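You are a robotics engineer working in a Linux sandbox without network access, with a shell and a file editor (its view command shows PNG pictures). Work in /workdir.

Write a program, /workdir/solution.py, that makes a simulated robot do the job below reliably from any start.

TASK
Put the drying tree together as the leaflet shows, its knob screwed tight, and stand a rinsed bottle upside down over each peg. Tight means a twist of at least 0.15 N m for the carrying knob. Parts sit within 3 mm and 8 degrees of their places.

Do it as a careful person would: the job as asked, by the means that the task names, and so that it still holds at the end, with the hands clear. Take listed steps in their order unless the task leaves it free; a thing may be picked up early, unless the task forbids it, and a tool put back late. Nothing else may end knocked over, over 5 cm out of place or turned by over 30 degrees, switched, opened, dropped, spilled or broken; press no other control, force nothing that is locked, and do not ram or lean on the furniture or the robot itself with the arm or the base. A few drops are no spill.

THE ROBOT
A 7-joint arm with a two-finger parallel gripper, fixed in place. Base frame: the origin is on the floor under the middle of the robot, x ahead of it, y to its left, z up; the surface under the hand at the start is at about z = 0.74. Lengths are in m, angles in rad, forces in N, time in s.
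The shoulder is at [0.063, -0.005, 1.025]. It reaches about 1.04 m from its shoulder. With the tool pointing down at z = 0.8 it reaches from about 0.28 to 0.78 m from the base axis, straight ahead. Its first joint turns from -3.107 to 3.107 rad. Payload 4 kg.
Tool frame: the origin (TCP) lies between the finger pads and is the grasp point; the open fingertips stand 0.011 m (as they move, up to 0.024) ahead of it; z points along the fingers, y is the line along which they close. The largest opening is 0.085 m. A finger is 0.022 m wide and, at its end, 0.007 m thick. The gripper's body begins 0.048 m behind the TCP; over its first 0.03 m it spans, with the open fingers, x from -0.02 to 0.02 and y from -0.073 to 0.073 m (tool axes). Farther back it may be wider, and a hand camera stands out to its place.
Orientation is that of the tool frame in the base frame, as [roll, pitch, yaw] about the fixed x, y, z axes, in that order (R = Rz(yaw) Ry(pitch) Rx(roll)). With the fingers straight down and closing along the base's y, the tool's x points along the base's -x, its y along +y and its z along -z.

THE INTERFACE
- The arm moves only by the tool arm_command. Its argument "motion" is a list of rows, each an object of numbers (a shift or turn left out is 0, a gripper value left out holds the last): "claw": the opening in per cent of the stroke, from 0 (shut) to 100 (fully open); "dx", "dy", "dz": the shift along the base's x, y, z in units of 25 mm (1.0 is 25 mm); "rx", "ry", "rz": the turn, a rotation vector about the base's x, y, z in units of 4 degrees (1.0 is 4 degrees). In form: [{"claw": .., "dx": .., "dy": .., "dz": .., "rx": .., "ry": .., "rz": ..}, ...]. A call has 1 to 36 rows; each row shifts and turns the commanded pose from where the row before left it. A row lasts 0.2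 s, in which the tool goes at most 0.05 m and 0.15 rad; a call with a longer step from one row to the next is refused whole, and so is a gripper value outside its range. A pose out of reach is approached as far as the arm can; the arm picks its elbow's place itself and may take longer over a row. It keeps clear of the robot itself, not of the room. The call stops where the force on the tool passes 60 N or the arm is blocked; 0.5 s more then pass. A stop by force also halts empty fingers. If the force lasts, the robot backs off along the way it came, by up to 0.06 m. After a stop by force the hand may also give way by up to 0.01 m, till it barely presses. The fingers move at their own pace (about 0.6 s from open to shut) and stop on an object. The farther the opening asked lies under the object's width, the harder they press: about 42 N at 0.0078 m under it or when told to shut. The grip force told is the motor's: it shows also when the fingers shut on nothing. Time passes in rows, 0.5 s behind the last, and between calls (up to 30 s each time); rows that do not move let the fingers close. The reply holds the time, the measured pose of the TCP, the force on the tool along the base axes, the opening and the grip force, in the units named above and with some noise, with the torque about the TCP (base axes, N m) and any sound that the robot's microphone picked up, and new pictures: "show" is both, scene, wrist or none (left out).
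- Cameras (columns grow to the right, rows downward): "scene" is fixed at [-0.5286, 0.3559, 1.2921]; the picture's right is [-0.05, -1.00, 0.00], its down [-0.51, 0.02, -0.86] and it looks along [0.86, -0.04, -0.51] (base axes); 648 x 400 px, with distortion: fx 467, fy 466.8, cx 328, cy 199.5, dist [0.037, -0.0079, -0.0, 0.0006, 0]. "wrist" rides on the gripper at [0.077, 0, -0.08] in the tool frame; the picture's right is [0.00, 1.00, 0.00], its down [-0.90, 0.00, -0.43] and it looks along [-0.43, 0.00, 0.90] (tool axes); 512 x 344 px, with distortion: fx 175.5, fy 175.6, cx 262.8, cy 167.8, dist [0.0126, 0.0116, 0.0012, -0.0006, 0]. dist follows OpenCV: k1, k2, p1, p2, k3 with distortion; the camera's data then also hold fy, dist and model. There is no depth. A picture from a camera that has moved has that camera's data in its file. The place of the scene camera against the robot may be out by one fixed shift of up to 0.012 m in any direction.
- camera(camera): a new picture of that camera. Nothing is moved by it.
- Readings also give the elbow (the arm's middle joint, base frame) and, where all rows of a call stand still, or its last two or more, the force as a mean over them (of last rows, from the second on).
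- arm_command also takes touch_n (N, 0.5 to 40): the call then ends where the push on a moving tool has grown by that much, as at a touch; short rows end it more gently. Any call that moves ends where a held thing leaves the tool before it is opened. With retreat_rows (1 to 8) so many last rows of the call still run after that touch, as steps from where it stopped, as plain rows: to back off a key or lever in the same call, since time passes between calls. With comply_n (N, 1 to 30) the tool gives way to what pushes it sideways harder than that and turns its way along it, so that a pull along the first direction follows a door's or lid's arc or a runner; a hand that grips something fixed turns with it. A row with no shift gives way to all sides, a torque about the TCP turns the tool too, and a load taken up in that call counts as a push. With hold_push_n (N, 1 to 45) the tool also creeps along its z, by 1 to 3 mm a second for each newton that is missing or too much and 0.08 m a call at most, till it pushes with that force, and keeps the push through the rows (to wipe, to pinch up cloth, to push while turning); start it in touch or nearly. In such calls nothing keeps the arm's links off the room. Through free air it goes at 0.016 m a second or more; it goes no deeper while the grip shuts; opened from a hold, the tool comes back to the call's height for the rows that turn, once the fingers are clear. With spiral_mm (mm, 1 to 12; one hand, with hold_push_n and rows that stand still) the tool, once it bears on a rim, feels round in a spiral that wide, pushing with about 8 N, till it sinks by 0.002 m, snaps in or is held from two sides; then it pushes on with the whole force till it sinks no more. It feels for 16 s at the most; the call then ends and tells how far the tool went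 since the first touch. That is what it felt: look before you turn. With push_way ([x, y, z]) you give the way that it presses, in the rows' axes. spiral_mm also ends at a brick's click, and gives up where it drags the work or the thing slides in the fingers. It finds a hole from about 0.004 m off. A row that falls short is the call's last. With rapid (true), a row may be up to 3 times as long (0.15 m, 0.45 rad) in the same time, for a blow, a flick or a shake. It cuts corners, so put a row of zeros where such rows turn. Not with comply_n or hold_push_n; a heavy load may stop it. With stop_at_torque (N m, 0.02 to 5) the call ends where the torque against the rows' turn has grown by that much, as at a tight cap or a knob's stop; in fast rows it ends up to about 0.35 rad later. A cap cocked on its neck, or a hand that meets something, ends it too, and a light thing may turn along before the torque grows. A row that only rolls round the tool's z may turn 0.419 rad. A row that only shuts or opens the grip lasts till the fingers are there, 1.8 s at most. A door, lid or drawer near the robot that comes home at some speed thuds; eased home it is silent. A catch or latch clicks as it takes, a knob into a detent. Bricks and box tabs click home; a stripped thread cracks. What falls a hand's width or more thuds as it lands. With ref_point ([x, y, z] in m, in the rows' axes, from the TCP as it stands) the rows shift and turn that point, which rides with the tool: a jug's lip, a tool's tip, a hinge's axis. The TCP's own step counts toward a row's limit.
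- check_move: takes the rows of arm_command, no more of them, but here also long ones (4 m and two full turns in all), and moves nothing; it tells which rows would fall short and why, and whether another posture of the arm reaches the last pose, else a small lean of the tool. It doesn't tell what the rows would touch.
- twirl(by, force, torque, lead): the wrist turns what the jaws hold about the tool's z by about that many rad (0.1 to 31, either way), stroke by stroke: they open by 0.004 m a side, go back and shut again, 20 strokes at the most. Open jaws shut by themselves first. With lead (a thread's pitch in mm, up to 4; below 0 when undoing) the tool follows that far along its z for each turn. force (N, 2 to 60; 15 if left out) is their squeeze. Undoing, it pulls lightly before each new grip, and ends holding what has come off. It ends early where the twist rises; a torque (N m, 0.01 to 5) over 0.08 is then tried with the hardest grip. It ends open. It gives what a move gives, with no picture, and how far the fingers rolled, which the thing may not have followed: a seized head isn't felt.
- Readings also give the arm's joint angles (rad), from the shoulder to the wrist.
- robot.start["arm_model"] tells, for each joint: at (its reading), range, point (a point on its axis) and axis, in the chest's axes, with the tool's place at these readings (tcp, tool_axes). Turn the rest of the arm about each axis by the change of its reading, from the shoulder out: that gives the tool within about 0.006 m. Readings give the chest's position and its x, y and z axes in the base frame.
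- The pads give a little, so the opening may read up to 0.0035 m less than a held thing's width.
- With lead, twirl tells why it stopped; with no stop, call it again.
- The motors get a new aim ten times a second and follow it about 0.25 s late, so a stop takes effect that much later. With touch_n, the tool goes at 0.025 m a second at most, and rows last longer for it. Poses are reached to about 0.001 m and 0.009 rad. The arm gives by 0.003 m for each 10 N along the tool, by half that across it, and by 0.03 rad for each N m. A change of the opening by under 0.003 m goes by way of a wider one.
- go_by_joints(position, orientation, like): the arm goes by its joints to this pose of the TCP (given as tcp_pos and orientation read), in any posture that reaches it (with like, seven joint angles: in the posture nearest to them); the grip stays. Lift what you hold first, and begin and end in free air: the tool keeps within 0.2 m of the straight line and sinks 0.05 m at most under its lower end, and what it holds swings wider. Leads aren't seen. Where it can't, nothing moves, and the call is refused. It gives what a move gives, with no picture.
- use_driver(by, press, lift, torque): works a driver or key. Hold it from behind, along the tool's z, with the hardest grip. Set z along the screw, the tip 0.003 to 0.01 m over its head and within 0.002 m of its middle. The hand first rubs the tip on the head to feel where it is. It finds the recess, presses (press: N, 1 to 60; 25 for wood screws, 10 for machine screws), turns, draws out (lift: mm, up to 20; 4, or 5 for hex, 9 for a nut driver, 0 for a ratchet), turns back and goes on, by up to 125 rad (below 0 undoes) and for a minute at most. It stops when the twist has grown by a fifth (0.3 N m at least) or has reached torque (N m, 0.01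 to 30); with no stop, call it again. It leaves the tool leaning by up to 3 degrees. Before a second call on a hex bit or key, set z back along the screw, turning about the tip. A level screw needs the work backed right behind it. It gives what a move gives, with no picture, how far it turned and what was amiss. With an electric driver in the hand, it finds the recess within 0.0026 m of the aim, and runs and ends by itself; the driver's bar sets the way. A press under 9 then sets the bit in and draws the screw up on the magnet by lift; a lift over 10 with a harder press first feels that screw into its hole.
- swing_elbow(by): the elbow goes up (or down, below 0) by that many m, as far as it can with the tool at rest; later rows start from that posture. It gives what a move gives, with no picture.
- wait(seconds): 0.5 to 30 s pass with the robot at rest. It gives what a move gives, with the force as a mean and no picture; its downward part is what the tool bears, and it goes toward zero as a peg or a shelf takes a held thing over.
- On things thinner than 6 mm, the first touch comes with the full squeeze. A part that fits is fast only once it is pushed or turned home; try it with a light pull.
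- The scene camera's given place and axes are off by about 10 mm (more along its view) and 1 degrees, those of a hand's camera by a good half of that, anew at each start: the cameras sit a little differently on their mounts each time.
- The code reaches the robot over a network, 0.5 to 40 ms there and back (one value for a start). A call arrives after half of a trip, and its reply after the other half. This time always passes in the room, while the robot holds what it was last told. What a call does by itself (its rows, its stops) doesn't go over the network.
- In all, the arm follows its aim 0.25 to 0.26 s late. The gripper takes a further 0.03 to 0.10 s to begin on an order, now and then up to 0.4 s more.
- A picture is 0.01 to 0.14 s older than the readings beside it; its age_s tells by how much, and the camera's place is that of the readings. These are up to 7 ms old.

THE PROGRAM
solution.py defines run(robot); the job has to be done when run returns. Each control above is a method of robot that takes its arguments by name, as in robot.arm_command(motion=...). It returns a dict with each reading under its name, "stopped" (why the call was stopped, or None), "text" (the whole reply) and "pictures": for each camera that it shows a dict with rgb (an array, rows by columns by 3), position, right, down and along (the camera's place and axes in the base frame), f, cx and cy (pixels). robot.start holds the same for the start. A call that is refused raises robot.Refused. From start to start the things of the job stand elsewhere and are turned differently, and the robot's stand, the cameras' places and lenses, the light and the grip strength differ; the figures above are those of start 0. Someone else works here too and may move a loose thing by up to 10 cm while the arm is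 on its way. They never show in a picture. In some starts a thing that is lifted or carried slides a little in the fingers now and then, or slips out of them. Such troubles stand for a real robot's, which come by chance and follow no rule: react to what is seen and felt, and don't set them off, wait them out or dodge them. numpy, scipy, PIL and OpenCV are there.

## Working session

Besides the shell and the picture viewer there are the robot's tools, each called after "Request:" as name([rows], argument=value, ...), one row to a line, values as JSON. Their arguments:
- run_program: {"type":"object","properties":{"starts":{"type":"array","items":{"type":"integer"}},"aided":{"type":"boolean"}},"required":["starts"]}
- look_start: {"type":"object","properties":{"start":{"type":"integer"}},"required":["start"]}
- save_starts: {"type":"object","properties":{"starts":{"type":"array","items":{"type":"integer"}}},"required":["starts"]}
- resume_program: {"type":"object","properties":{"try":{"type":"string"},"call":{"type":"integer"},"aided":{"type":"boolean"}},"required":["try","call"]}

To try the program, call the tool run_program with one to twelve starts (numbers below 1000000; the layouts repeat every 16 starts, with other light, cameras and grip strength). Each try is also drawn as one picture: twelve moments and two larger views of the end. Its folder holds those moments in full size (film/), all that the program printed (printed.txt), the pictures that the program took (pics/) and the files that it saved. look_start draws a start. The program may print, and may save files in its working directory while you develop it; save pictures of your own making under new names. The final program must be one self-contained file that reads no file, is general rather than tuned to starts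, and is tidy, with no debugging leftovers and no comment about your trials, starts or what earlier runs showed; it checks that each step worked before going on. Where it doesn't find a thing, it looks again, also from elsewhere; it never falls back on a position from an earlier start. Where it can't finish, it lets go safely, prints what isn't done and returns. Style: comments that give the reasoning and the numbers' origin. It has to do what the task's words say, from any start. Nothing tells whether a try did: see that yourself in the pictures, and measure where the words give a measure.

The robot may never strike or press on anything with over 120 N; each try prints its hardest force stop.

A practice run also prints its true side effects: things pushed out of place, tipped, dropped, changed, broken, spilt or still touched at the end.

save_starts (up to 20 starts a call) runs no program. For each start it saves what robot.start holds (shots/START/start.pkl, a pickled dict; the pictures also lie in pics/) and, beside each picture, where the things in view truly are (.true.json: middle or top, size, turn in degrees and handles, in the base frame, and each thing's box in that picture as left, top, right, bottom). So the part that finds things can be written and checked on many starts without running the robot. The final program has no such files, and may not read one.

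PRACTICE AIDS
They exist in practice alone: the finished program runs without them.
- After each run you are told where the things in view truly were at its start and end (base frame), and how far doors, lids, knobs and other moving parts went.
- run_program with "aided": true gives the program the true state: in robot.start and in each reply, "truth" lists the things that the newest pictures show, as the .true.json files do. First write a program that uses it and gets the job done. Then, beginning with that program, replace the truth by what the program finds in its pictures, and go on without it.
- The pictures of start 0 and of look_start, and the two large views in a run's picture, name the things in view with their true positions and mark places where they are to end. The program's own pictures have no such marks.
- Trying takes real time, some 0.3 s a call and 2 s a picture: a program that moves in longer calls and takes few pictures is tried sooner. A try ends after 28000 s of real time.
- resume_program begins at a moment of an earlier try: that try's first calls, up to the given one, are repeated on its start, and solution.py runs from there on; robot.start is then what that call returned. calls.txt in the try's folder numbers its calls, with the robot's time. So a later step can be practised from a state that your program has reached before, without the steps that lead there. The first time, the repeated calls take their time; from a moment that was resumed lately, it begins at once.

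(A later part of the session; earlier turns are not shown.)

```bash
cd /workdir && ls && wc -l src/*.py && cat src/10_base.py src/20_shapes.py
```

```text
P.pkl
build.py
core.py
dv.py
ed.py
g.py
h1.py
h10.py
h11.py
h12.py
h2.py
h3.py
h4.py
h5.py
h6.py
h7.py
h8.py
h9.py
ident.py
iktest.py
lg.py
log.txt
m.py
mont.py
pics
runs
shots
sl.py
solution.py
src
src_v1
src_v2
start0
t1.py
t2.py
t3.py
t4.py
t5.py
t6.py
t7.py
t8.py
t9.py
v
xlib.py
   99 src/10_base.py
  191 src/20_shapes.py
  330 src/30_eye.py
   86 src/40_room.py
  114 src/50_arm.py
  173 src/60_plan.py
  309 src/70_scout.py
  442 src/80_job.py
   28 src/x1.py
   61 src/x_dev.py
 1833 total
import itertools
from collections import namedtuple
from contextlib import contextmanager, suppress
from functools import lru_cache

import cv2
import numpy as np
from scipy.ndimage import gaussian_filter1d, grey_closing, label, map_coordinates
from scipy.spatial.transform import Rotation

# Lengths are in m and angles in rad. A pose is a 4 x 4 matrix.
DEG = np.pi / 180
UP = np.array([0.0, 0.0, 1.0])
TABLE = 0.74  # height of the bench top, from the task


class Trouble(Exception):
    """A step did not work. The caller tries it anew or gives up."""


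class Refusal(Trouble):
    """A move was not made, since no way for it was found."""


# --------------------------------------------------------------------------
# Poses
# --------------------------------------------------------------------------

def pose(shift=(0, 0, 0), turn=(0, 0, 0)):
    """The pose with this origin and this rotation vector."""
    T = np.eye(4)
    T[:3, :3] = cv2.Rodrigues(np.asarray(turn, float))[0]
    T[:3, 3] = shift
    return T


def yawed(angle):
    return pose(turn=UP * angle)


def shifted(T, by):
    """T (one pose or many) shifted along the base's axes."""
    T = np.array(T)
    T[..., :3, 3] += by
    return T


def apply(T, points):
    return points @ T[:3, :3].T + T[:3, 3]


def inverse(T):
    return np.linalg.inv(T)


def difference(A, B):
    """Shift and rotation vector, in base axes, that lead from A to B."""
    turn = Rotation.from_matrix(B[:3, :3] @ A[:3, :3].T).as_rotvec()
    return np.r_[B[:3, 3] - A[:3, 3], turn]


def nudged(T, step):
    """T shifted and turned about its own origin: undoes difference()."""
    N = shifted(T, step[:3])
    N[:3, :3] = pose(turn=step[3:])[:3, :3] @ T[:3, :3]
    return N


def norm(v):
    return np.linalg.norm(v, axis=-1)


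def heading(angle):
    return np.array([np.cos(angle), np.sin(angle), 0.0])


def bearing(v):
    return np.arctan2(v[1], v[0])


def wrapped(angle, period=2 * np.pi):
    return (angle + period / 2) % period - period / 2


def lean(T):
    """Angle between a part's axis and the vertical."""
    return np.arccos(np.clip(T[2, 2], -1, 1))


def upright(T):
    """T with its axis set vertical, by the least turn."""
    return nudged(T, np.r_[0, 0, 0, np.cross(T[:3, 2], UP) / np.sinc(lean(T) / np.pi)])


def hand_pose(point, side, tilt=0.0):
    """Fingers down, camera toward the bearing side, then the fingers swung
    toward that side by tilt."""
    return pose(point, UP * side) @ pose(turn=(0, -tilt, 0)) @ np.diag([1.0, -1, -1, 1])


# --------------------------------------------------------------------------
# The parts. Their sizes were measured in close-up pictures. A part's origin
# is the middle of its underside as it stands in the finished tree, z is up,
# and x is square to its square bore.
# --------------------------------------------------------------------------

COLLAR_TOP = 0.022  # the large star rests here
POST_TOP = 0.146  # end of the square post
STUD_TOP = 0.162  # end of the threaded stud
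POST_HALF, BORE_HALF = 0.0068, 0.0075  # so a bore has 0.7 mm of play each way
DISC_TOP, PEG_TOP = 0.0075, 0.062  # a bottle stands on the disc round a peg

# A convex piece: its corners, and a cylinder (ends a and b, radius r) that
# stands for it in collision checks.
Solid = namedtuple("Solid", "points paint a b r")
# A line on a part that is seen when all of its faces (normals) are.
Crease = namedtuple("Crease", "points paint faces")
# grips: points on vertical, round stretches of that width for the fingers.
# turns: in how many ways it fits round its own axis (0: any).
# rests: the ways it can lie on the bench, as (lean, height of its origin,
# heights of level cuts that show its footprint).
Shape = namedtuple("Shape", "name paint solids creases grips width turns rests")


def circle(radius, z, at=(0, 0)):
    a = np.linspace(0, 2 * np.pi, 64 if radius > 0.05 else 24, endpoint=False)
    return np.c_[at[0] + radius * np.cos(a), at[1] + radius * np.sin(a), a * 0 + z]


def square(half, z):
    return np.array([[half, half, z], [-half, half, z], [-half, -half, z], [half, -half, z]])


def turned(paint, profile, at=(0, 0)):
    """A piece turned about a vertical axis; profile lists (radius, z)."""
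    points = np.concatenate([circle(r, z, at) for r, z in profile])
    return Solid(points, paint, (*at, profile[0][1]), (*at, profile[-1][1]),
                 max(r for r, _ in profile))


def loop(points, paint, face=UP):
    return Crease(np.r_[points, points[:1]], paint, [face])


def star_shape(name, reach, hub_height, first_arm):
    solids = [turned("green", [(0.015, 0), (0.015, hub_height - 0.0005)])]
    grips = []
    for angle in first_arm + np.arange(4) * 90 * DEG:
        x, y, _ = reach * heading(angle)
        bar = np.array(list(itertools.product((0, reach), (-0.006, 0.006), (0.001, 0.0065))))
        solids += [
            Solid(apply(yawed(angle), bar), "green", (0, 0, 0.002), (x, y, 0.002), 0.0065),
            turned("green", [(0.0155, 0.002), (0.0155, DISC_TOP)], (x, y)),
            turned("green", [(0.0075, DISC_TOP), (0.007, 0.031), (0.0055, 0.043)], (x, y)),
            turned("green", [(0.0055, 0.043), (0.0033, 0.0595), (0.002, PEG_TOP)], (x, y)),
        ]
        # A star is held by the foot of a peg. Held by the hub, the palm would
        # meet the post long before the large star is down.
        grips.append((x, y, 0.026))
    bore = [loop(square(BORE_HALF, hub_height), "dark")]
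    return Shape(name, "green", solids, bore, grips, 0.015, 4, [(0, 0, [0.004])])


def dish_shape():
    foot, top = square(POST_HALF, COLLAR_TOP), square(POST_HALF, POST_TOP)
    solids = [
        turned("grey", [(0.110, 0), (0.115, 0.018)]),
        turned("steel", [(0.026, 0.007), (0.020, COLLAR_TOP - 0.001)]),
        Solid(np.r_[foot, top], "dark", (0, 0, COLLAR_TOP), (0, 0, POST_TOP), 0.0096),
        turned("steel", [(0.0037, POST_TOP), (0.0037, STUD_TOP)]),
    ]
    creases = [Crease(top[[k - 1, k]], "steel", [heading(k * 90 * DEG), UP]) for k in range(4)]
    return Shape("drip dish", "grey", solids, creases, [], 0, 4, [])


DISH = dish_shape()
# The leaflet's view from above has the small star's pegs between those of the
# large one; the bores are set so that this follows by itself.
LARGE_STAR = star_shape("large peg star", 0.086, 0.030, 45 * DEG)
SMALL_STAR = star_shape("small peg star", 0.044, 0.025, 0.0)
SLEEVE = Shape(
    "spacer sleeve", "white", [turned("white", [(0.014, 0.0005), (0.014, 0.0695)])],
    [loop(square(BORE_HALF, 0.07), "dark"), loop(square(BORE_HALF, 0), "dark", -UP)],
    [(0, 0, 0.060)], 0.028, 4,
    [(0, 0, [0.004, 0.035, 0.066]), (90 * DEG, 0.014, [0.014])])
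KNOB = Shape(
    "carrying knob", "red",
    [turned("red", [(0.013, 0), (0.013, 0.064), (0.011, 0.0685)])], [],
    [(0, 0, 0.057)], 0.026, 0,
    [(0, 0, [0.004, 0.035, 0.064]), (90 * DEG, 0.013, [0.013])])
# A bottle's origin is its mouth. Lying in a tray, its axis is 23.5 mm up.
BOTTLE = Shape(
    "bottle", "blue",
    [turned("blue", [(0.0136, 0), (0.0133, 0.0215)]),
     turned("blue", [(0.0133, 0.0215), (0.0198, 0.038), (0.0198, 0.1065), (0.0163, 0.1104)])], [],
    [(0, 0, 0.088)], 0.040, 0,
    [(90 * DEG, 0.0235, [0.0235]), (0, 0, [0.042, 0.07, 0.10]),
     (180 * DEG, 0.110, [0.008, 0.04, 0.068])])

# The leaflet's steps 2 to 5, each with the height at which the part comes to
# rest: the collar, plus the 30 mm hub, the 70 mm sleeve and the 25 mm hub in
# turn. The knob stands on the start of its thread until it is screwed down.
THREAD = 0.007
STACK = [(LARGE_STAR, COLLAR_TOP), (SLEEVE, 0.052), (SMALL_STAR, 0.122), (KNOB, 0.147 + THREAD)]
KIT = [(LARGE_STAR, 1), (SMALL_STAR, 1), (BOTTLE, 8), (KNOB, 1), (SLEEVE, 1)]


class Thing:
    """One part in the room, and the pose T at which it was last seen."""

    def __init__(self, shape, T):
        self.shape, self.T = shape, T
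        self.place = None  # its place in the tree, once it has been put there

    def middle(self):
        first, last = self.shape.solids[0], self.shape.solids[-1]
        return apply(self.T, UP * (first.a[2] + last.b[2]) / 2)


# --------------------------------------------------------------------------
# The hand, in tool axes: from the task's figures and a side view of it.
# --------------------------------------------------------------------------

STROKE = 0.085


def fingertip(width):
    """How far the tips stand ahead of the TCP. They swing on 57 mm links,
    from 11 mm when open to about 24 mm when shut."""
    return np.sqrt(0.057 ** 2 - (width / 2 - 0.005) ** 2) - 0.033


def hand_links(width):
    """Bars in the y-z plane: (one end, other end, half thickness, half width)."""
    h, tip = width / 2, fingertip(width)
    inner, outer = (h + 0.007, tip - 0.045), (h + 0.023, tip - 0.043)
    knuckle = (0.054 + 0.22 * h, -0.052 - 0.35 * h)
    finger = [
        ((h + 0.0035, tip - 0.0035), (h + 0.0035, tip - 0.036), 0.0035, 0.011),
        ((h + 0.008, tip - 0.016), (h + 0.009, tip - 0.040), 0.004, 0.008),
        (inner, outer, 0.007, 0.0135),
        (outer, knuckle, 0.007, 0.0135),
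        (knuckle, (0.034, -0.080), 0.007, 0.007),
        (inner, (0.013, -0.075), 0.007, 0.0195),
    ]
    other = [((-a[0], a[1]), (-b[0], b[1]), t, w) for a, b, t, w in finger]
    body = [((-0.026, -0.071), (0.026, -0.071), 0.015, 0.020),
            ((-0.020, -0.095), (0.020, -0.095), 0.018, 0.037)]
    return finger + other + body


def hand_boxes(width):
    """The corners of each link."""
    boxes = []
    for a, b, t, w in hand_links(width):
        a, b = np.array(a), np.array(b)
        e = t * (b - a) / norm(b - a)
        n = np.array([-e[1], e[0]])
        boxes.append(np.array([(x, *(end + side * n)) for x in (-w, w)
                               for end in (a - e, b + e) for side in (-1, 1)]))
    return boxes


@lru_cache
def hand_balls(width):
    """Balls (x, y, z, radius) that fill the hand and the wrist."""
    balls = []
    for a, b, t, w in hand_links(width):
        steps = int(np.ceil(norm(np.subtract(b, a)) / (2.2 * t))) + 1
        for y, z in np.linspace(a, b, steps):
            for x in np.linspace(t - w, w - t, int(np.ceil(w / t - 0.3))):
                balls.append((x, y, z, 1.15 * t))
    balls += [(0, 0, z, 0.041) for z in np.arange(-0.12, -0.27, -0.028)]
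    balls += [(0, 0, -0.31, 0.062)]  # wrist joint
    balls += [(0.083, 0, -0.09, 0.024), (0.055, 0, -0.10, 0.012)]  # camera on its stalk
    balls += [(0.056, y, -0.135, 0.022) for y in (-0.028, 0, 0.028)]  # housing above it
    balls += [(-0.046, 0, z, 0.017) for z in (-0.078, -0.10)]  # plug at the back
    return np.array(balls)


def part_balls(shape):
    """Balls that fill a part, in its own axes."""
    balls = []
    for solid in shape.solids:
        a, b = np.array(solid.a), np.array(solid.b)
        inset = min(0.5, 0.8 * solid.r / norm(b - a))
        for s in np.linspace(inset, 1 - inset, int(norm(b - a) / (1.5 * solid.r)) + 1):
            balls.append((*(a + s * (b - a)), solid.r))
    return np.array(balls)
```

```bash
cd /workdir && cat src/30_eye.py src/40_room.py
```

```text
# --------------------------------------------------------------------------
# Seeing. Everything is measured with the hand camera, by laying the outline
# of a part's model over the edges in one or more pictures.
# --------------------------------------------------------------------------

# Weights of red, green and blue in which a paint is brighter than what lies
# round it. Bare steel mirrors the room, and white in shade is darker than the
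# dish, so their edges may go either way.
CONTRAST = {"green": (-1, 1, 0), "blue": (-1, 0, 1), "red": (1, -1, 0), "grey": (-0.7, 0, 1),
            "white": (-0.3, 0, 1), "dark": (0, -1, 0), "steel": (0, 1, 0)}
# Edge points lie 2 px apart and are good to about 0.3 px, but neighbours err
# alike. This figure weighs them against what is known beforehand.
EDGE_NOISE = 1.2
FREE = 1.0  # spread of a coordinate that is not known beforehand

# Points on an outline (base axes), the outward normals there (picture axes)
# and the paint of each.
Outline = namedtuple("Outline", "points normals paints")


def tool_pose(reply):
    T = pose(reply["tcp_pos"])
    T[:3, :3] = Rotation.from_euler("xyz", reply["orientation"]).as_matrix()
    return T


def fill(image, corners, value):
    """Paint the convex hull of these picture points."""
    hull = cv2.convexHull(np.round(np.clip(corners, -4000, 4000) * 8).astype(np.int32))
    cv2.fillConvexPoly(image, hull, value, cv2.LINE_8, 3)


def pick(image, q, outside=0):
    """The pixels of an image at picture points q."""
    col, row = np.round(np.clip(q, -1, 10000)).astype(int).T
    inside = (col >= 0) & (col < image.shape[1]) & (row >= 0) & (row < image.shape[0])
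    values = np.full(len(q), outside, image.dtype)
    values[inside] = image[row[inside], col[inside]]
    return values


def white_gains(rgb):
    """Gains that take out the colour cast; walls, floor and paper are grey."""
    pixels = rgb.reshape(-1, 3).astype(float) + 1
    top, low = pixels.max(1), pixels.min(1)
    grey = pixels[(top < 1.25 * low) & (low > 70) & (top < 245)]
    if len(grey) < 2000:
        return np.ones(3)
    return 1 / np.median(grey / grey.mean(1, keepdims=True), axis=0)


class View:
    """One picture of the hand camera, freed of distortion and colour cast."""

    def __init__(self, reply, eye):
        picture = reply["pictures"]["wrist"]
        self.eye, self.tool, self.width = eye, tool_pose(reply), reply["gripper_width"]
        self.given = pose(picture["position"])
        self.given[:3, :3] = np.array([picture[k] for k in ("right", "down", "along")]).T
        self.f = np.array([picture["f"], picture.get("fy", picture["f"])])
        self.centre = np.array([picture["cx"], picture["cy"]])
        K = np.eye(3)
        K[[0, 1], [0, 1]], K[:2, 2] = self.f, self.centre
        rows, cols = picture["rgb"].shape[:2]
        x, y = cv2.initUndistortRectifyMap(K, np.array(picture.get("dist", np.zeros(5))), None,
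                                           K, (cols, rows), cv2.CV_32FC1)
        # Overexposed pixels have no cast; the cap keeps them white.
        rgb = np.minimum(picture["rgb"] * eye.gains, 255 * eye.gains.min()).astype(np.float32)
        self.rgb = cv2.remap(rgb, x, y, cv2.INTER_CUBIC, borderMode=cv2.BORDER_REPLICATE)
        self.framed = (x > 3) & (x < cols - 4) & (y > 3) & (y < rows - 4)
        r, g, b = np.moveaxis(np.maximum(cv2.GaussianBlur(self.rgb, (0, 0), 0.7), 0) + 4, 2, 0)
        # Ratios of the channels, so that light and shade matter little.
        self.masks = {
            "green": (g > 1.25 * r) & (g > 1.08 * b) & (g > 22),
            "blue": (b > 1.3 * r) & (b > 1.08 * g) & (b > 45),
            # Glare turns red into pink, which is bluer than wood.
            "red": ((r > 1.9 * g) & (r > 1.7 * b) | (r > 1.15 * g) & (b > g) & (r > b)) & (r > 35),
            "white": (r < 1.22 * b) & (b < 1.3 * r) & (abs(2 * g - r - b) < 0.25 * g) & (g > 55),
            "wood": (r > 1.13 * g) & (r < 1.6 * g) & (g > 1.08 * b) & (g < 1.7 * b) & (r > 45),
        }
        self.masks["grey"] = ~self.masks["wood"]  # the dish, with whatever stands on it
        self.guessed = {}
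        self.behind_load = np.zeros_like(self.framed)
        self.place()

    def place(self):
        """Apply the camera's mounting error, and mask what the hand hides."""
        self.camera = self.given @ self.eye.mount
        self.origin = self.camera[:3, 3]
        hand = np.zeros(self.framed.shape, np.uint8)
        for box in hand_boxes(self.width):
            fill(hand, self.project(apply(self.tool, box))[0], 1)
        # Until the mount is known, the hand may be some 15 px from there.
        margin = 5 if self.eye.calibrated else 31
        self.open = self.framed & (cv2.dilate(hand, np.ones((margin, margin))) == 0)

    def project(self, points):
        """Picture points and depths. Points behind the lens fall far outside."""
        local = (points - self.origin) @ self.camera[:3, :3]
        depth = local[..., 2]
        return local[..., :2] / np.maximum(depth, 1e-3)[..., None] * self.f + self.centre, depth

    def cut(self, paint, xs, ys, height):
        """A paint's mask as seen on a level plane, and where that is in view."""
        grid = np.stack(np.broadcast_arrays(xs[None], ys[:, None], TABLE + height), -1)
        q = np.clip(self.project(grid)[0], -9, 9999).astype(np.float32)
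        seen = cv2.remap(np.uint8(self.open & ~self.behind_load), q, None, cv2.INTER_NEAREST) > 0
        return cv2.remap(self.masks[paint].astype(np.float32), q, None, cv2.INTER_LINEAR), seen

    def cover(self, thing, others):
        """Per pixel, how near another thing comes that could hide this one.
        Against the same paint no edge shows, so that counts as hiding too."""
        pieces = []
        for other in others:
            for solid in other.shape.solids if other is not thing else ():
                q, depth = self.project(apply(other.T, solid.points))
                if solid.paint != "grey" and depth.min() > 0.01:
                    pieces.append((0.0 if solid.paint == thing.shape.paint else depth.min(), q))
        nearest = np.full(self.open.shape, 9.0, np.float32)
        for depth, q in sorted(pieces, key=lambda piece: -piece[0]):
            fill(nearest, q, float(depth))
        return cv2.erode(nearest, np.ones((5, 5)))

    def outline(self, thing, cover, creases=True):
        """The points of a thing's outline that this picture should show."""
        lines, own = [], {}
        for solid in thing.shape.solids:
            points = apply(thing.T, solid.points)
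            q, depth = self.project(points)
            if depth.min() > 0.01 and solid.paint in (thing.shape.paint, creases and "dark"):
                fill(own.setdefault(solid.paint, np.zeros(cover.shape, np.uint8)), q, 1)
                hull = cv2.convexHull(q.astype(np.float32), returnPoints=False)[:, 0]
                lines.append((points[np.r_[hull, hull[0]]], solid.paint, True))
        for crease in thing.shape.creases if creases else ():
            points = apply(thing.T, crease.points)
            sight = self.origin - points.mean(0)
            facing = np.array(crease.faces) @ thing.T[:3, :3].T @ sight / norm(sight)
            if facing.min() > 0.12 and self.project(points)[1].min() > 0.01:
                lines.append((points, crease.paint, False))
        found = [(np.zeros((0, 3)), np.zeros((0, 2)), np.zeros(0, str))]
        for points, paint, is_hull in lines:
            q = self.project(points)[0]
            sides = np.diff(q, axis=0)
            lengths = norm(sides) + 1e-9
            ends = np.r_[0, np.cumsum(lengths)]
            along = np.arange(1, min(ends[-1], 4000), 2.0)
            k = np.searchsorted(ends, along) - 1
            part = (along - ends[k]) / lengths[k]
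            samples = points[k] + part[:, None] * (points[k + 1] - points[k])
            normals = sides[k, ::-1] * (1, -1) / lengths[k, None]
            at, depth = self.project(samples)
            normals[np.sum(normals * (at - q[:-1].mean(0)), 1) < -0.1] *= -1
            keep = pick(self.open, at) & (pick(cover, at) > depth)
            if is_hull:
                keep &= pick(own[paint], at + 2 * normals) == 0
            else:  # corners are rounded by the blur
                keep &= np.minimum(part, 1 - part) * lengths[k] > 1.5
            found.append((samples[keep], normals[keep], np.full(keep.sum(), paint)))
        return Outline(*map(np.concatenate, zip(*found)))

    def edges(self, outline, reach):
        """How far along its normal each point's edge lies (px; NaN: none)."""
        step = 0.25 if reach < 5 else 0.5
        offsets = np.arange(-reach - 2, reach + 2.01, step)
        at = self.project(outline.points)[0]
        probes = at[:, None] + offsets[None, :, None] * outline.normals[:, None]
        fall = np.zeros(probes.shape[:2])
        for paint in set(outline.paints):
            rows = outline.paints == paint
            profile = map_coordinates(self.rgb @ np.float32(CONTRAST[paint]),
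                                      [probes[rows, :, 1], probes[rows, :, 0]],
                                      order=1, mode="nearest")
            slope = -gaussian_filter1d(profile, 2.5, axis=1, order=1) / step
            fall[rows] = abs(slope) if paint in ("steel", "white") else slope
        before, here, after = fall[:, :-2], fall[:, 1:-1], fall[:, 2:]
        inner = offsets[1:-1]
        # The steepest fall wins, a near one sooner than a far one. Grain
        # alone stays under about 3 grey levels per pixel.
        peak = (here >= before) & (here >= after) & (here > 4) & (abs(inner) <= reach)
        best = np.argmax(peak * here * np.exp(-0.5 * (inner / reach) ** 2), axis=1)
        rows = np.arange(len(best))
        a, b, c = before[rows, best], here[rows, best], after[rows, best]
        fine = 0.5 * (a - c) / np.minimum(a - 2 * b + c, -1e-6)
        return np.where(peak[rows, best], inner[best] + step * np.clip(fine, -1, 1), np.nan)

    def slopes(self, outline):
        """Change of each point's place along its normal (px) per m of shift."""
        at, depth = self.project(outline.points)
        n = outline.normals
        local = np.c_[n * self.f, -np.sum(n * (at - self.centre), 1)] / depth[:, None]
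        return local @ self.camera[:3, :3].T

    def match(self, thing, others):
        """How many outline points are in view, and the share of them that
        have an edge within 1.3 px, with the right paint inside it."""
        line = self.outline(thing, self.cover(thing, others), creases=False)
        if len(line.points) == 0:
            return 0, 0.0
        at, mask = self.project(line.points)[0], self.masks[thing.shape.paint]
        painted = pick(mask, at - 1.5 * line.normals) | pick(mask, at - 3 * line.normals)
        return len(at), float(np.mean(painted & (abs(self.edges(line, 3)) < 1.3)))

    def closeness(self, thing, others):
        """A finer measure, from 0 to 1, of how well the outline lies on edges."""
        miss = self.edges(self.outline(thing, self.cover(thing, others), creases=False), 3)
        return np.nansum(np.exp(-miss ** 2)) / max(len(miss), 1)

    def guesses(self, shape):
        """Rough poses (score, pose) of such parts, the best first."""
        if shape.name not in self.guessed:
            found = [guess for rest in shape.rests for guess in self.footprints(shape, *rest)]
            self.guessed[shape.name] = sorted(found, key=lambda guess: -guess[0])
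        return self.guessed[shape.name]

    def footprints(self, shape, tilt, height, cuts):
        """Where level cuts show the footprint of a part that rests so. Beyond
        55 degrees from straight down the cuts are too smeared."""
        cell, span = 0.003, 1.43 * (self.origin[2] - TABLE)
        xs, ys = (np.arange(c - span, c + span, cell) for c in self.origin[:2])
        masks, seen = zip(*(self.cut(shape.paint, xs, ys, z) for z in cuts))
        # What is not in view counts neither for nor much against.
        image = np.float32(np.where(np.all(seen, 0), np.min(masks, 0), 0.35))
        if image.max() < 0.9:
            return []
        lying = 0 < tilt < np.pi
        period = 360 if lying else 90 if shape.paint == "green" else 1
        poses, best, which = [], np.zeros_like(image), np.zeros(image.shape, int)
        for angle in np.arange(0, period, 10 if lying else 5) * DEG:
            T = yawed(angle) @ pose(UP * height, (0, tilt, 0))
            poses.append(shifted(T, -Thing(shape, T).middle() * (1, 1, 0)))
            score = cv2.filter2D(image, -1, footprint(shape, poses[-1], cell),
                                 borderType=cv2.BORDER_REPLICATE)
            which[score > best] = len(poses) - 1
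            best = np.maximum(best, score)
        tops = (best > 0.42) & (best == cv2.dilate(best, np.ones((9, 9))))
        return [(best[row, col], shifted(poses[which[row, col]], (xs[col], ys[row], TABLE)))
                for row, col in np.argwhere(tops)]


def footprint(shape, T, cell):
    """A template of a part's outline from above: positive inside, negative in
    a 9 mm band round it, so that a perfect match scores 1."""
    pieces = [apply(T, solid.points)[:, :2] / cell for solid in shape.solids]
    half = int(abs(np.concatenate(pieces)).max() + 0.012 / cell)
    inside = np.zeros((2 * half + 1, 2 * half + 1), np.uint8)
    for piece in pieces:
        fill(inside, piece + half, 1)
    distance = cv2.distanceTransform(1 - inside, cv2.DIST_L2, 3) * cell
    band = (distance > 0.003) & (distance <= 0.012)
    return np.float32(inside / inside.sum() - band / band.sum())


class Eye:
    """The hand camera, with what is known of its error."""

    def __init__(self, first_picture):
        self.gains = white_gains(first_picture)
        self.mount = np.eye(4)  # true camera pose in the given one
        self.calibrated = False

    def fit(self, sightings, others, reaches=(6, 4, 2, 2), mount=False, creases=True):
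        """Move things until their outlines lie on the pictures' edges.

        sightings lists (thing, views, spread), where spread says how well the
        present pose is known: six figures, shift and turn in base axes, or a
        6 x 6 covariance. With mount, the camera's mounting error is fitted too.
        Edges are sought within fewer and fewer pixels, as reaches lists."""
        views = {view for _, seen_in, _ in sightings for view in seen_in}
        priors = [thing.T for thing, _, _ in sightings]
        covers = {(thing, view): view.cover(thing, others)
                  for thing, seen_in, _ in sightings for view in seen_in}
        size = 6 * len(sightings) + 6
        for reach in reaches:
            stiffness, pull = np.zeros((size, size)), np.zeros(size)
            rows, misses = [], []
            for i, (thing, seen_in, spread) in enumerate(sightings):
                block = slice(6 * i, 6 * i + 6)
                known = inverse(spread if np.ndim(spread) == 2 else np.diag(np.square(spread)))
                pull[block] = known @ difference(thing.T, priors[i])
                stiffness[block, block] = known
                if thing.shape.turns == 0 or not creases and thing.shape.paint != "green":
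                    spin = np.r_[0, 0, 0, thing.T[:3, 2]]  # shows in no outline
                    stiffness[block, block] += 1e7 * np.outer(spin, spin)
                for view in seen_in:
                    line = view.outline(thing, covers[thing, view], creases)
                    miss = view.edges(line, reach)
                    g = view.slopes(line)
                    J = np.zeros((len(g), size))
                    J[:, block] = np.c_[g, np.cross(line.points - thing.T[:3, 3], g)]
                    if mount:
                        axes = view.camera[:3, :3]
                        J[:, -6:] = -np.c_[g @ axes, np.cross(line.points - view.origin, g) @ axes]
                    rows.append(J[~np.isnan(miss)])
                    misses.append(miss[~np.isnan(miss)])
            # The task puts the mounting error at some 6 mm and 0.6 degrees.
            known = np.diag(np.repeat([0.008, 0.012], 3) ** -2.0)
            stiffness[-6:, -6:] = known
            pull[-6:] = known @ difference(self.mount, np.eye(4))
            J, miss = np.concatenate(rows), np.concatenate(misses)
            step = np.zeros(size)
            for _ in range(5):  # reweighting, so that stray edges count little
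                weight = 1 / (1 + ((miss - J @ step) / (reach / 4)) ** 2) / EDGE_NOISE ** 2
                step = np.linalg.solve(stiffness + J.T @ (J * weight[:, None]),
                                       pull + J.T @ (weight * miss))
            for i, (thing, _, _) in enumerate(sightings):
                thing.T = nudged(thing.T, step[6 * i:6 * i + 6])
            if mount:
                self.mount = self.mount @ pose(step[-6:-3], step[-3:])
                for view in views:
                    view.place()

    def fit_turn(self, things, views, others):
        """Find how a round part's square post or bore is turned, along with
        what sits on it: try the whole quarter turn about the first thing's
        axis, and take the angle at which most lines meet an edge."""
        covers = {(thing, view): view.cover(thing, others) for thing in things for view in views}
        starts = [thing.T for thing in things]

        def turn(angle):
            for thing, T in zip(things, starts):
                thing.T = starts[0] @ yawed(angle) @ inverse(starts[0]) @ T

        def score(angle):
            turn(angle)
            miss = np.concatenate([view.edges(view.outline(thing, cover), 2)
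                                   for (thing, view), cover in covers.items()])
            return np.nansum(np.exp(-(miss / 0.8) ** 2)) - 0.5 * len(miss)

        turn(max(np.arange(-45, 45, 3) * DEG, key=score))

# --------------------------------------------------------------------------
# The room
# --------------------------------------------------------------------------

CELL = 0.005
GRID = np.arange(-1.2, 1.2, CELL)  # x and y of a map of all that is within reach


def wood_map(views, height):
    """For each cell of the map at this height, in what share of the pictures
    it shows bare wood, and whether any shows it. Near pictures count far more
    than distant ones."""
    votes, total = 0.0, 0.0
    for view in views:
        wood, seen = view.cut("wood", GRID, GRID, height)
        x, y, z = view.origin
        weight = seen / ((GRID[None] - x) ** 2 + (GRID[:, None] - y) ** 2 + (z - TABLE) ** 2) ** 2
        votes, total = votes + weight * wood, total + weight
    return votes / (total + 1e-9), total > 0


class Room:
    """Walls and standing leaflets, from where the bench top shows. Beyond its
    back edge and its ends there is a wall, or nothing has been seen."""

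    def __init__(self, views):
        patches, count = label(wood_map(views, 0)[0] > 0.3)
        sizes = np.bincount(patches.ravel())[1:]
        if count == 0 or sizes.max() * CELL ** 2 < 0.05:
            raise Trouble("no bench in view")
        rows, cols = np.nonzero(patches == 1 + sizes.argmax())
        top = np.c_[GRID[cols], GRID[rows], 0 * rows]
        # The bench is narrowest from front to back.
        angles = bearing(top.mean(0)) + np.arange(-90, 90, 0.5) * DEG
        self.back = heading(min(angles, key=lambda a: np.ptp(top @ heading(a))))
        self.right = np.cross(self.back, UP)
        along, depth = top @ self.right, top @ self.back
        self.front, self.ends = depth.min(), (along.min(), along.max())
        # Planes as (normal, offset), with the free side at normal . p < offset.
        self.planes = [(-UP, -TABLE), (self.back, np.percentile(depth, 99.8)),
                       (self.right, self.ends[1]), (-self.right, 0.1 - self.ends[0])]
        # How far back each 20 mm strip of the top is free. Dips narrower than
        # the dish come from things that stand near the edge.
        strips = ((along - self.ends[0]) / 0.02).astype(int)
        free = np.full(strips.max() + 1, self.front)
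        np.maximum.at(free, strips, depth)
        free = grey_closing(free, 13, mode="reflect")
        free = np.minimum(free, np.minimum(np.r_[free[1:], 9], np.r_[9, free[:-1]]))
        # Cylinders (end, end, radius). The robot's own mast and the head on
        # it come first, as measured in the scene camera's pictures. The robot
        # keeps its elbow some 0.175 m from the head's axis.
        self.rods = [((-0.07, 0.162, TABLE), (-0.07, 0.162, 1.5), 0.035),
                     ((-0.05, 0.03, 1.56), (-0.05, 0.27, 1.56), 0.115)]
        # A leaflet is a tent 0.265 m high whose front leans back by 27 degrees.
        for strip in np.nonzero(free < self.planes[1][1] - 0.08)[0]:
            foot = ((self.ends[0] + 0.02 * strip + 0.01) * self.right +
                    (free[strip] + 0.012) * self.back + TABLE * UP)
            ridge = foot + 0.125 * self.back + 0.27 * UP
            self.rods += [(foot, ridge, 0.011), (ridge, foot + 0.2 * self.back, 0.011)]

    def spot(self, along, depth, height):
        """The point so far to the right, behind the front edge and above the top."""
        return along * self.right + (self.front + depth) * self.back + (TABLE + height) * UP

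    def on_bench(self, point, margin=0.0):
        return (point @ self.back > self.front + margin and
                all(point @ normal < offset - margin for normal, offset in self.planes[1:]))

    def round_patches(self, views):
        """Places on the bench that could be the dish's, the likeliest first:
        no wood shows inside its 115 mm rim, and wood does outside it."""
        wood, seen = wood_map(views, 0.014)
        steps = CELL * np.arange(-30, 31)
        radius = np.hypot(*np.meshgrid(steps, steps))

        def ring_mean(image, inner, outer):
            ring = np.float32((radius >= inner) & (radius <= outer))
            return cv2.filter2D(np.float32(image), -1, ring / ring.sum())

        # What is not in view counts neither for nor against.
        balance = np.where(seen, 2 * wood - 1, 0)
        score = (ring_mean(balance, 0.122, 0.15) - ring_mean(balance, 0.07, 0.108)) / 2
        rows, cols = np.nonzero((score > 0.3) & (score == cv2.dilate(score, np.ones((21, 21)))))
        places = np.c_[GRID[cols], GRID[rows], TABLE + 0 * rows][np.argsort(-score[rows, cols])]
        return [place for place in places if self.on_bench(place, 0.05)]
```

```bash
cd /workdir && cat src/50_arm.py src/60_plan.py
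```

```text
# --------------------------------------------------------------------------
# The arm
# --------------------------------------------------------------------------

class Chain:
    """The arm's kinematics, for many postures at once."""

    def __init__(self, start):
        model = start["arm_model"]
        chest = pose(start["chest position"])
        chest[:3, :3] = np.transpose(start["chest axes"])
        tool = pose(model["tcp"])
        tool[:3, :3] = np.transpose(model["tool_axes"])
        self.tool, self.points = chest @ tool, apply(chest, np.array(model["point"]))
        self.axes = np.array(model["axis"]) @ chest[:3, :3].T
        self.at, (self.low, self.high) = np.array(model["at"]), np.transpose(model["range"])
        self.shoulder, elbow, wrist = self.points[[1, 3, 5]]
        self.upper, self.fore = norm(elbow - self.shoulder), norm(wrist - elbow)
        self.hand = norm(self.tool[:3, 3] - wrist)

    def forward(self, q):
        """Tool poses, and a point on each joint's axis with that axis."""
        T, points, axes = np.tile(np.eye(4), (len(q), 1, 1)), [], []
        for point, axis, angles in zip(self.points, self.axes, (q - self.at).T):
            points.append(T[:, :3, :3] @ point + T[:, :3, 3])
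            axes.append(T[:, :3, :3] @ axis)
            turn = np.tile(np.eye(4), (len(q), 1, 1))
            turn[:, :3, :3] = Rotation.from_rotvec(angles[:, None] * axis).as_matrix()
            turn[:, :3, 3] = point - turn[:, :3, :3] @ point
            T = T @ turn
        return T @ self.tool, np.stack(points, 1), np.stack(axes, 1)

    def solve(self, T, swing=0.0):
        """Postures for tool poses, elbow up, with joint 3 at swing; NaN where
        there is none. Solved for straight links, then corrected for the few
        millimetres by which the real ones are set off."""
        x, y, z = (T[:, :3, 3] - self.hand * T[:, :3, 2] - self.shoulder).T
        bend = (x * x + y * y + z * z - self.upper ** 2 - self.fore ** 2)
        q4 = np.arccos(np.clip(bend / (2 * self.upper * self.fore), -0.95, 0.98))
        out, up = self.fore * np.sin(q4), self.upper + self.fore * np.cos(q4)
        ahead, aside = out * np.cos(swing), -out * np.sin(swing)
        q2 = np.arccos(np.clip(z / np.hypot(ahead, up), -1, 1)) - np.arctan2(ahead, up)
        q1 = np.arctan2(y, x) - np.arctan2(aside, ahead * np.cos(q2) + up * np.sin(q2))
        forearm = (Rotation.from_euler("ZY", np.c_[q1, q2]) *
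                   Rotation.from_euler("ZY", np.c_[q4 * 0 - swing, q4]))
        W = forearm.inv().as_matrix() @ T[:, :3, :3] * (-1, -1, 1)
        q = np.c_[q1, q2, q4 * 0 + swing, q4, -np.arctan2(W[:, 1, 2], W[:, 0, 2]),
                  np.arccos(np.clip(W[:, 2, 2], -1, 1)), -np.arctan2(W[:, 2, 1], -W[:, 2, 0])]
        for _ in range(3):
            tool, points, axes = self.forward(q)
            turn = Rotation.from_matrix(T[:, :3, :3] @ tool[:, :3, :3].transpose(0, 2, 1))
            miss = np.c_[T[:, :3, 3] - tool[:, :3, 3], turn.as_rotvec()]
            J = np.concatenate([np.cross(axes, tool[:, None, :3, 3] - points), axes], 2)
            J[:, 2] = 0
            q = q + np.linalg.solve(J @ J.transpose(0, 2, 1) + 1e-4 * np.eye(7),
                                    J @ miss[..., None])[..., 0]
        q[norm(miss) > 0.003] = np.nan
        return q

    def strain(self, q):
        """A cost for postures near a joint's end, or with the elbow or wrist
        nearly straight. Infinite where too little is left for straight moves,
        in which the arm picks its own way."""
        spare = np.c_[np.minimum(q - self.low, self.high - q), q[:, 3] - 0.3, q[:, 5] - 0.2]
        cost = np.sum(np.clip(1 - spare / 0.45, 0, 1) ** 2, 1) + 0.5 * q[:, 2] ** 2
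        return np.where(spare.min(1) > 0.1, cost, np.inf)


class Arm:
    """The robot's calls, in metres, with the last readings."""

    def __init__(self, robot):
        self.robot = robot
        self.note(robot.start)

    def note(self, reply):
        self.reply, self.T = reply, tool_pose(reply)
        self.q, self.width = np.array(reply["joint angles"]), reply["gripper_width"]
        return reply

    def call(self, name, **arguments):
        try:
            return self.note(getattr(self.robot, name)(**arguments))
        except self.robot.Refused as refusal:
            raise Refusal(f"{name} was refused: {refusal}") from None

    def rows(self, T, step):
        """Equal rows from the measured pose to T."""
        move = difference(self.T, T)
        count = int(min(36, max(norm(move[:3]) / step, norm(move[3:]) / 0.1) + 1))
        units = move / count / np.repeat([0.025, 4 * DEG], 3)
        return [dict(zip(("dx", "dy", "dz", "rx", "ry", "rz"), map(float, units)))] * count

    def line(self, T, step=0.02, **options):
        """Go straight to T. Tells whether the move ran to its end."""
        return not self.call("arm_command", motion=self.rows(T, step), **options)["stopped"]

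    def can_reach(self, T):
        return not self.robot.check_move(motion=self.rows(T, 0.04)).get("would fall short")

    def by_joints(self, T, q):
        angles = Rotation.from_matrix(T[:3, :3]).as_euler("xyz")
        reply = self.call("go_by_joints", position=T[:3, 3].tolist(),
                          orientation=angles.tolist(), like=q.tolist())
        if reply["stopped"]:
            raise Trouble(f"stopped on the way: {reply['stopped']}")

    def claw(self, width):
        self.call("arm_command", motion=[{"claw": float(100 * np.clip(width / STROKE, 0, 1))}])

    def picture(self):
        """A picture after a row at rest, since it is older than its readings."""
        return self.call("arm_command", motion=[{"dx": 0.0}], show="wrist")

# --------------------------------------------------------------------------
# Planning: which grip, from which side, and by which way
# --------------------------------------------------------------------------

FINGER_GAP = 0.006  # on each side of a part; bottles lie 20 mm apart
HOVER = 0.08  # over a grip on the bench, so the fingers clear any loose part
HEADROOM = 0.035  # over a post or peg, for a part that has slid in the fingers
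SWINGS = (0.0, 0.6, -0.6)  # of joint 3: the elbow on top, or to one side
# Joint changes that take the hand out of a tight place: up (shoulder back),
# in (elbow folded) or sideways.
RISE, FOLD, SWEEP = np.array([[0, -1, 0, 0, 0, 1, 0], [0, -1, 0, 1, 0, 0, 0], [1, 0, 0, 0, 0, 0, 0]])
ESCAPES = [0 * RISE, 0.1 * RISE, 0.2 * RISE, 0.35 * RISE, 0.15 * RISE + 0.25 * FOLD,
           0.15 * RISE + 0.25 * SWEEP, 0.15 * RISE - 0.25 * SWEEP]


def opening(shape):
    return shape.width + 2 * FINGER_GAP


def grips(thing):
    """Tool poses in a part's axes by which it could be taken, and their costs."""
    shape, lying = thing.shape, lean(thing.T) > 45 * DEG
    if lying:
        # The fingers come from above, slanted toward the end that goes down,
        # so that the hand need not lie level to stand the part up.
        down = bearing(-thing.T[2, :3])
        ways = [(down + roll * DEG, slant * DEG, abs(roll) / 40 + (slant - 55) / 60)
                for roll in (0, -15, 15) for slant in (55, 62, 70, 80, 90)]
    else:
        # A knob that is held askew has to be taken anew before it is turned.
        ways = [(side * DEG, slant * DEG, slant / 40 + 0.5 * (slant > 0 and shape is KNOB))
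                for side in range(0, 360, 15) for slant in (0, 10, 20, 30)]
    poses, costs = [], []
    for point, (side, slant, cost), camera in itertools.product(shape.grips, ways, (0, np.pi)):
        # On a lying part the corner of a tip (22 mm wide) goes 8 mm under the
        # axis, which keeps it over a tray's 14 mm rim.
        past = (0.008 - 0.011 * np.cos(slant)) / np.sin(slant) if lying else 0.012
        T = hand_pose(point, side, slant) @ pose(UP * (past - fingertip(shape.width)), UP * camera)
        if np.dot(T[:2, 0], point[:2]) <= 0:  # a star's hub is on the camera's side
            poses.append(T)
            # From behind a bottle the camera sees little of how it sits.
            costs.append(cost + 1.5 * (lying and T[2, 0] > 0))
    return np.array(poses), np.array(costs)


class World:
    """What is known to stand where, and what the arm can do among it."""

    def __init__(self, chain):
        self.chain, self.room, self.things = chain, None, []
        self.held, self.hold = None, None  # a thing, and its pose in tool axes
        self.doubt = 0.0  # shuffles the costs, so that a plan that failed is not repeated
        self.dice = np.random.default_rng(0)

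    def all(self, shape, mounted=None):
        return [thing for thing in self.things
                if thing.shape is shape and mounted in (None, thing.place is not None)]

    def gaps(self, q, width, loaded=False):
        """The least distance of the arm from the room and the things, per
        posture. The fingertips' place is known best: theirs counts threefold."""
        tool, joints, _ = self.chain.forward(q)
        balls = hand_balls(round(width, 3))
        weights = np.where(balls[:, 2] > -0.035, 1.0 if loaded else 3.0, 1.0)
        if loaded and self.held:
            load = part_balls(self.held.shape)
            balls = np.r_[balls, np.c_[apply(self.hold, load[:, :3]), load[:, 3]]]
        centres = balls[:, :3] @ tool[:, :3, :3].transpose(0, 2, 1) + tool[:, None, :3, 3]
        links = [joints[:, k] + s * (joints[:, k + 2] - joints[:, k])
                 for k in (1, 3) for s in np.arange(0.1, 1.01, 0.15)]
        centres = np.concatenate([centres, np.stack(links, 1)], 1)
        radii = np.r_[balls[:, 3], [0.052] * len(links)]  # the links are 0.09 m thick
        weights = np.r_[weights, np.ones(len(radii) - len(weights))]

        rods = self.room.rods + [(*apply(thing.T, np.array([solid.a, solid.b])), solid.r)
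                                 for thing in self.things if thing is not self.held
                                 for solid in thing.shape.solids]
        a, b, r = (np.array(column, np.float32) for column in zip(*rods))
        half, middle = norm(b - a) / 2, (a + b) / 2
        axis, points = (b - a) / (2 * half[:, None]), centres.reshape(-1, 3).astype(np.float32)
        along = points @ axis.T - np.sum(middle * axis, 1)
        squared = np.sum(points ** 2, 1)[:, None] - 2 * points @ middle.T + np.sum(middle ** 2, 1)
        across = np.sqrt(np.maximum(squared - along ** 2, 0))
        away = np.sqrt((np.maximum(across - r, 0) ** 2 +
                        np.maximum(abs(along) - half, 0) ** 2).min(1))
        for normal, offset in self.room.planes:
            away = np.minimum(away, offset - points @ normal)
        return ((away.reshape(len(q), -1) - radii) * weights).min(1)

    def columns(self, poses, rise, swing):
        """For tool poses: postures up the vertical line over each, and a cost."""
        steps = np.linspace(0, rise, 2 + int(rise / 0.03))
        q = np.stack([self.chain.solve(shifted(poses, UP * z), swing) for z in steps], 1)
        cost = self.chain.strain(q.reshape(-1, 7)).reshape(q.shape[:2]).max(1)
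        smooth = abs(np.diff(q, axis=1)).max((1, 2)) < 0.5
        return q, np.where(smooth, cost, np.inf) + self.doubt * self.dice.random(len(q))

    def crowding(self, q, width):
        """A cost for coming within 25 mm of anything on the way up through
        these postures; infinite within 7 mm. A load counts at the top."""
        gap = self.gaps(q, width).min()
        if self.held:
            gap = min(gap, self.gaps(q[-1:], width, True)[0])
        return np.inf if gap < 0.007 else 2 * max(0.0, 1 - gap / 0.025)

    def choose(self, poses, rise, width, q_now, costs=0.0):
        """The best of these tool poses to come down on from rise above it:
        its number, and the posture at the top."""
        for swing in SWINGS:
            q, cost = self.columns(poses, rise, swing)
            cost += costs + 0.1 * np.nan_to_num(abs(q[:, -1] - q_now).max(1))
            best = (np.inf,)
            for i in np.argsort(cost):
                if cost[i] >= best[0]:
                    break
                best = min(best, (cost[i] + self.crowding(q[i], width), i))
            if len(best) > 1:
                return best[1], q[best[1], -1]
        raise Refusal("no free pose within reach")

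    def plan(self, thing, hover, seats, rise):
        """A grip on a thing with which it can also be brought to one of the
        seats: the tool's pose in the part's axes, and the posture over it."""
        width = opening(thing.shape)
        poses, costs = grips(thing)
        for swing in SWINGS:
            q_take, take = self.columns(thing.T @ poses, hover, swing)
            usable = np.nonzero(take < np.inf)[0]
            if len(usable) == 0:
                continue
            q_put, put = self.columns((seats[None] @ poses[usable, None]).reshape(-1, 4, 4), rise, 0)
            grip = np.repeat(usable, len(seats))
            cost = (take + costs)[grip] + put
            cost += 0.1 * np.nan_to_num(abs(q_put[:, -1] - q_take[grip, -1]).max(1))
            crowded, best = {}, (np.inf,)
            for i in np.argsort(cost):
                if cost[i] >= best[0]:
                    break
                if grip[i] not in crowded:
                    crowded[grip[i]] = self.crowding(q_take[grip[i]], width)
                so_far = cost[i] + crowded[grip[i]]
                if so_far < best[0]:
                    best = min(best, (so_far + self.crowding(q_put[i], width), grip[i]))
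            if len(best) > 1:
                return poses[best[1]], q_take[best[1], -1]
        raise Refusal(f"no way to grip the {thing.shape.name}")

    def route(self, start, goal, width):
        """Postures to pass through, straight in the joints from each to the
        next: the shortest way that keeps 40 mm clear, as far as any does."""
        least = min(0.01, self.gaps(np.array([start, goal]), width, True).min() - 0.002)
        ways = [np.array([start, start + out, goal + back, goal])
                for out, back in itertools.product(ESCAPES, ESCAPES)]
        for way in ways:
            way[1:3] = np.clip(way[1:3], self.chain.low + 0.1, self.chain.high - 0.1)
        lengths = [abs(np.diff(way, axis=0)).max(1).sum() for way in ways]
        lengths += self.doubt * self.dice.random(len(ways))
        best = (np.inf,)
        for i in np.argsort(lengths):
            if lengths[i] >= best[0]:
                break
            # Steps of some 20 mm at the hand: about 0.7 m per rad of the first
            # four joints, 0.3 m of the next two and 0.12 m of the last.
            lever = np.array([0.7, 0.7, 0.4, 0.5, 0.3, 0.3, 0.12])
            q = np.concatenate([np.linspace(a, b, 2 + int(norm((b - a) * lever) / 0.02))
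                                for a, b in itertools.pairwise(ways[i])])
            gaps = self.gaps(q, width, True)
            if gaps.min() > least:
                best = min(best, (lengths[i] + np.sum(np.maximum(1 - gaps / 0.04, 0) ** 2), i))
        if len(best) == 1:
            raise Refusal("no free way for the arm")
        return ways[best[1]]
```

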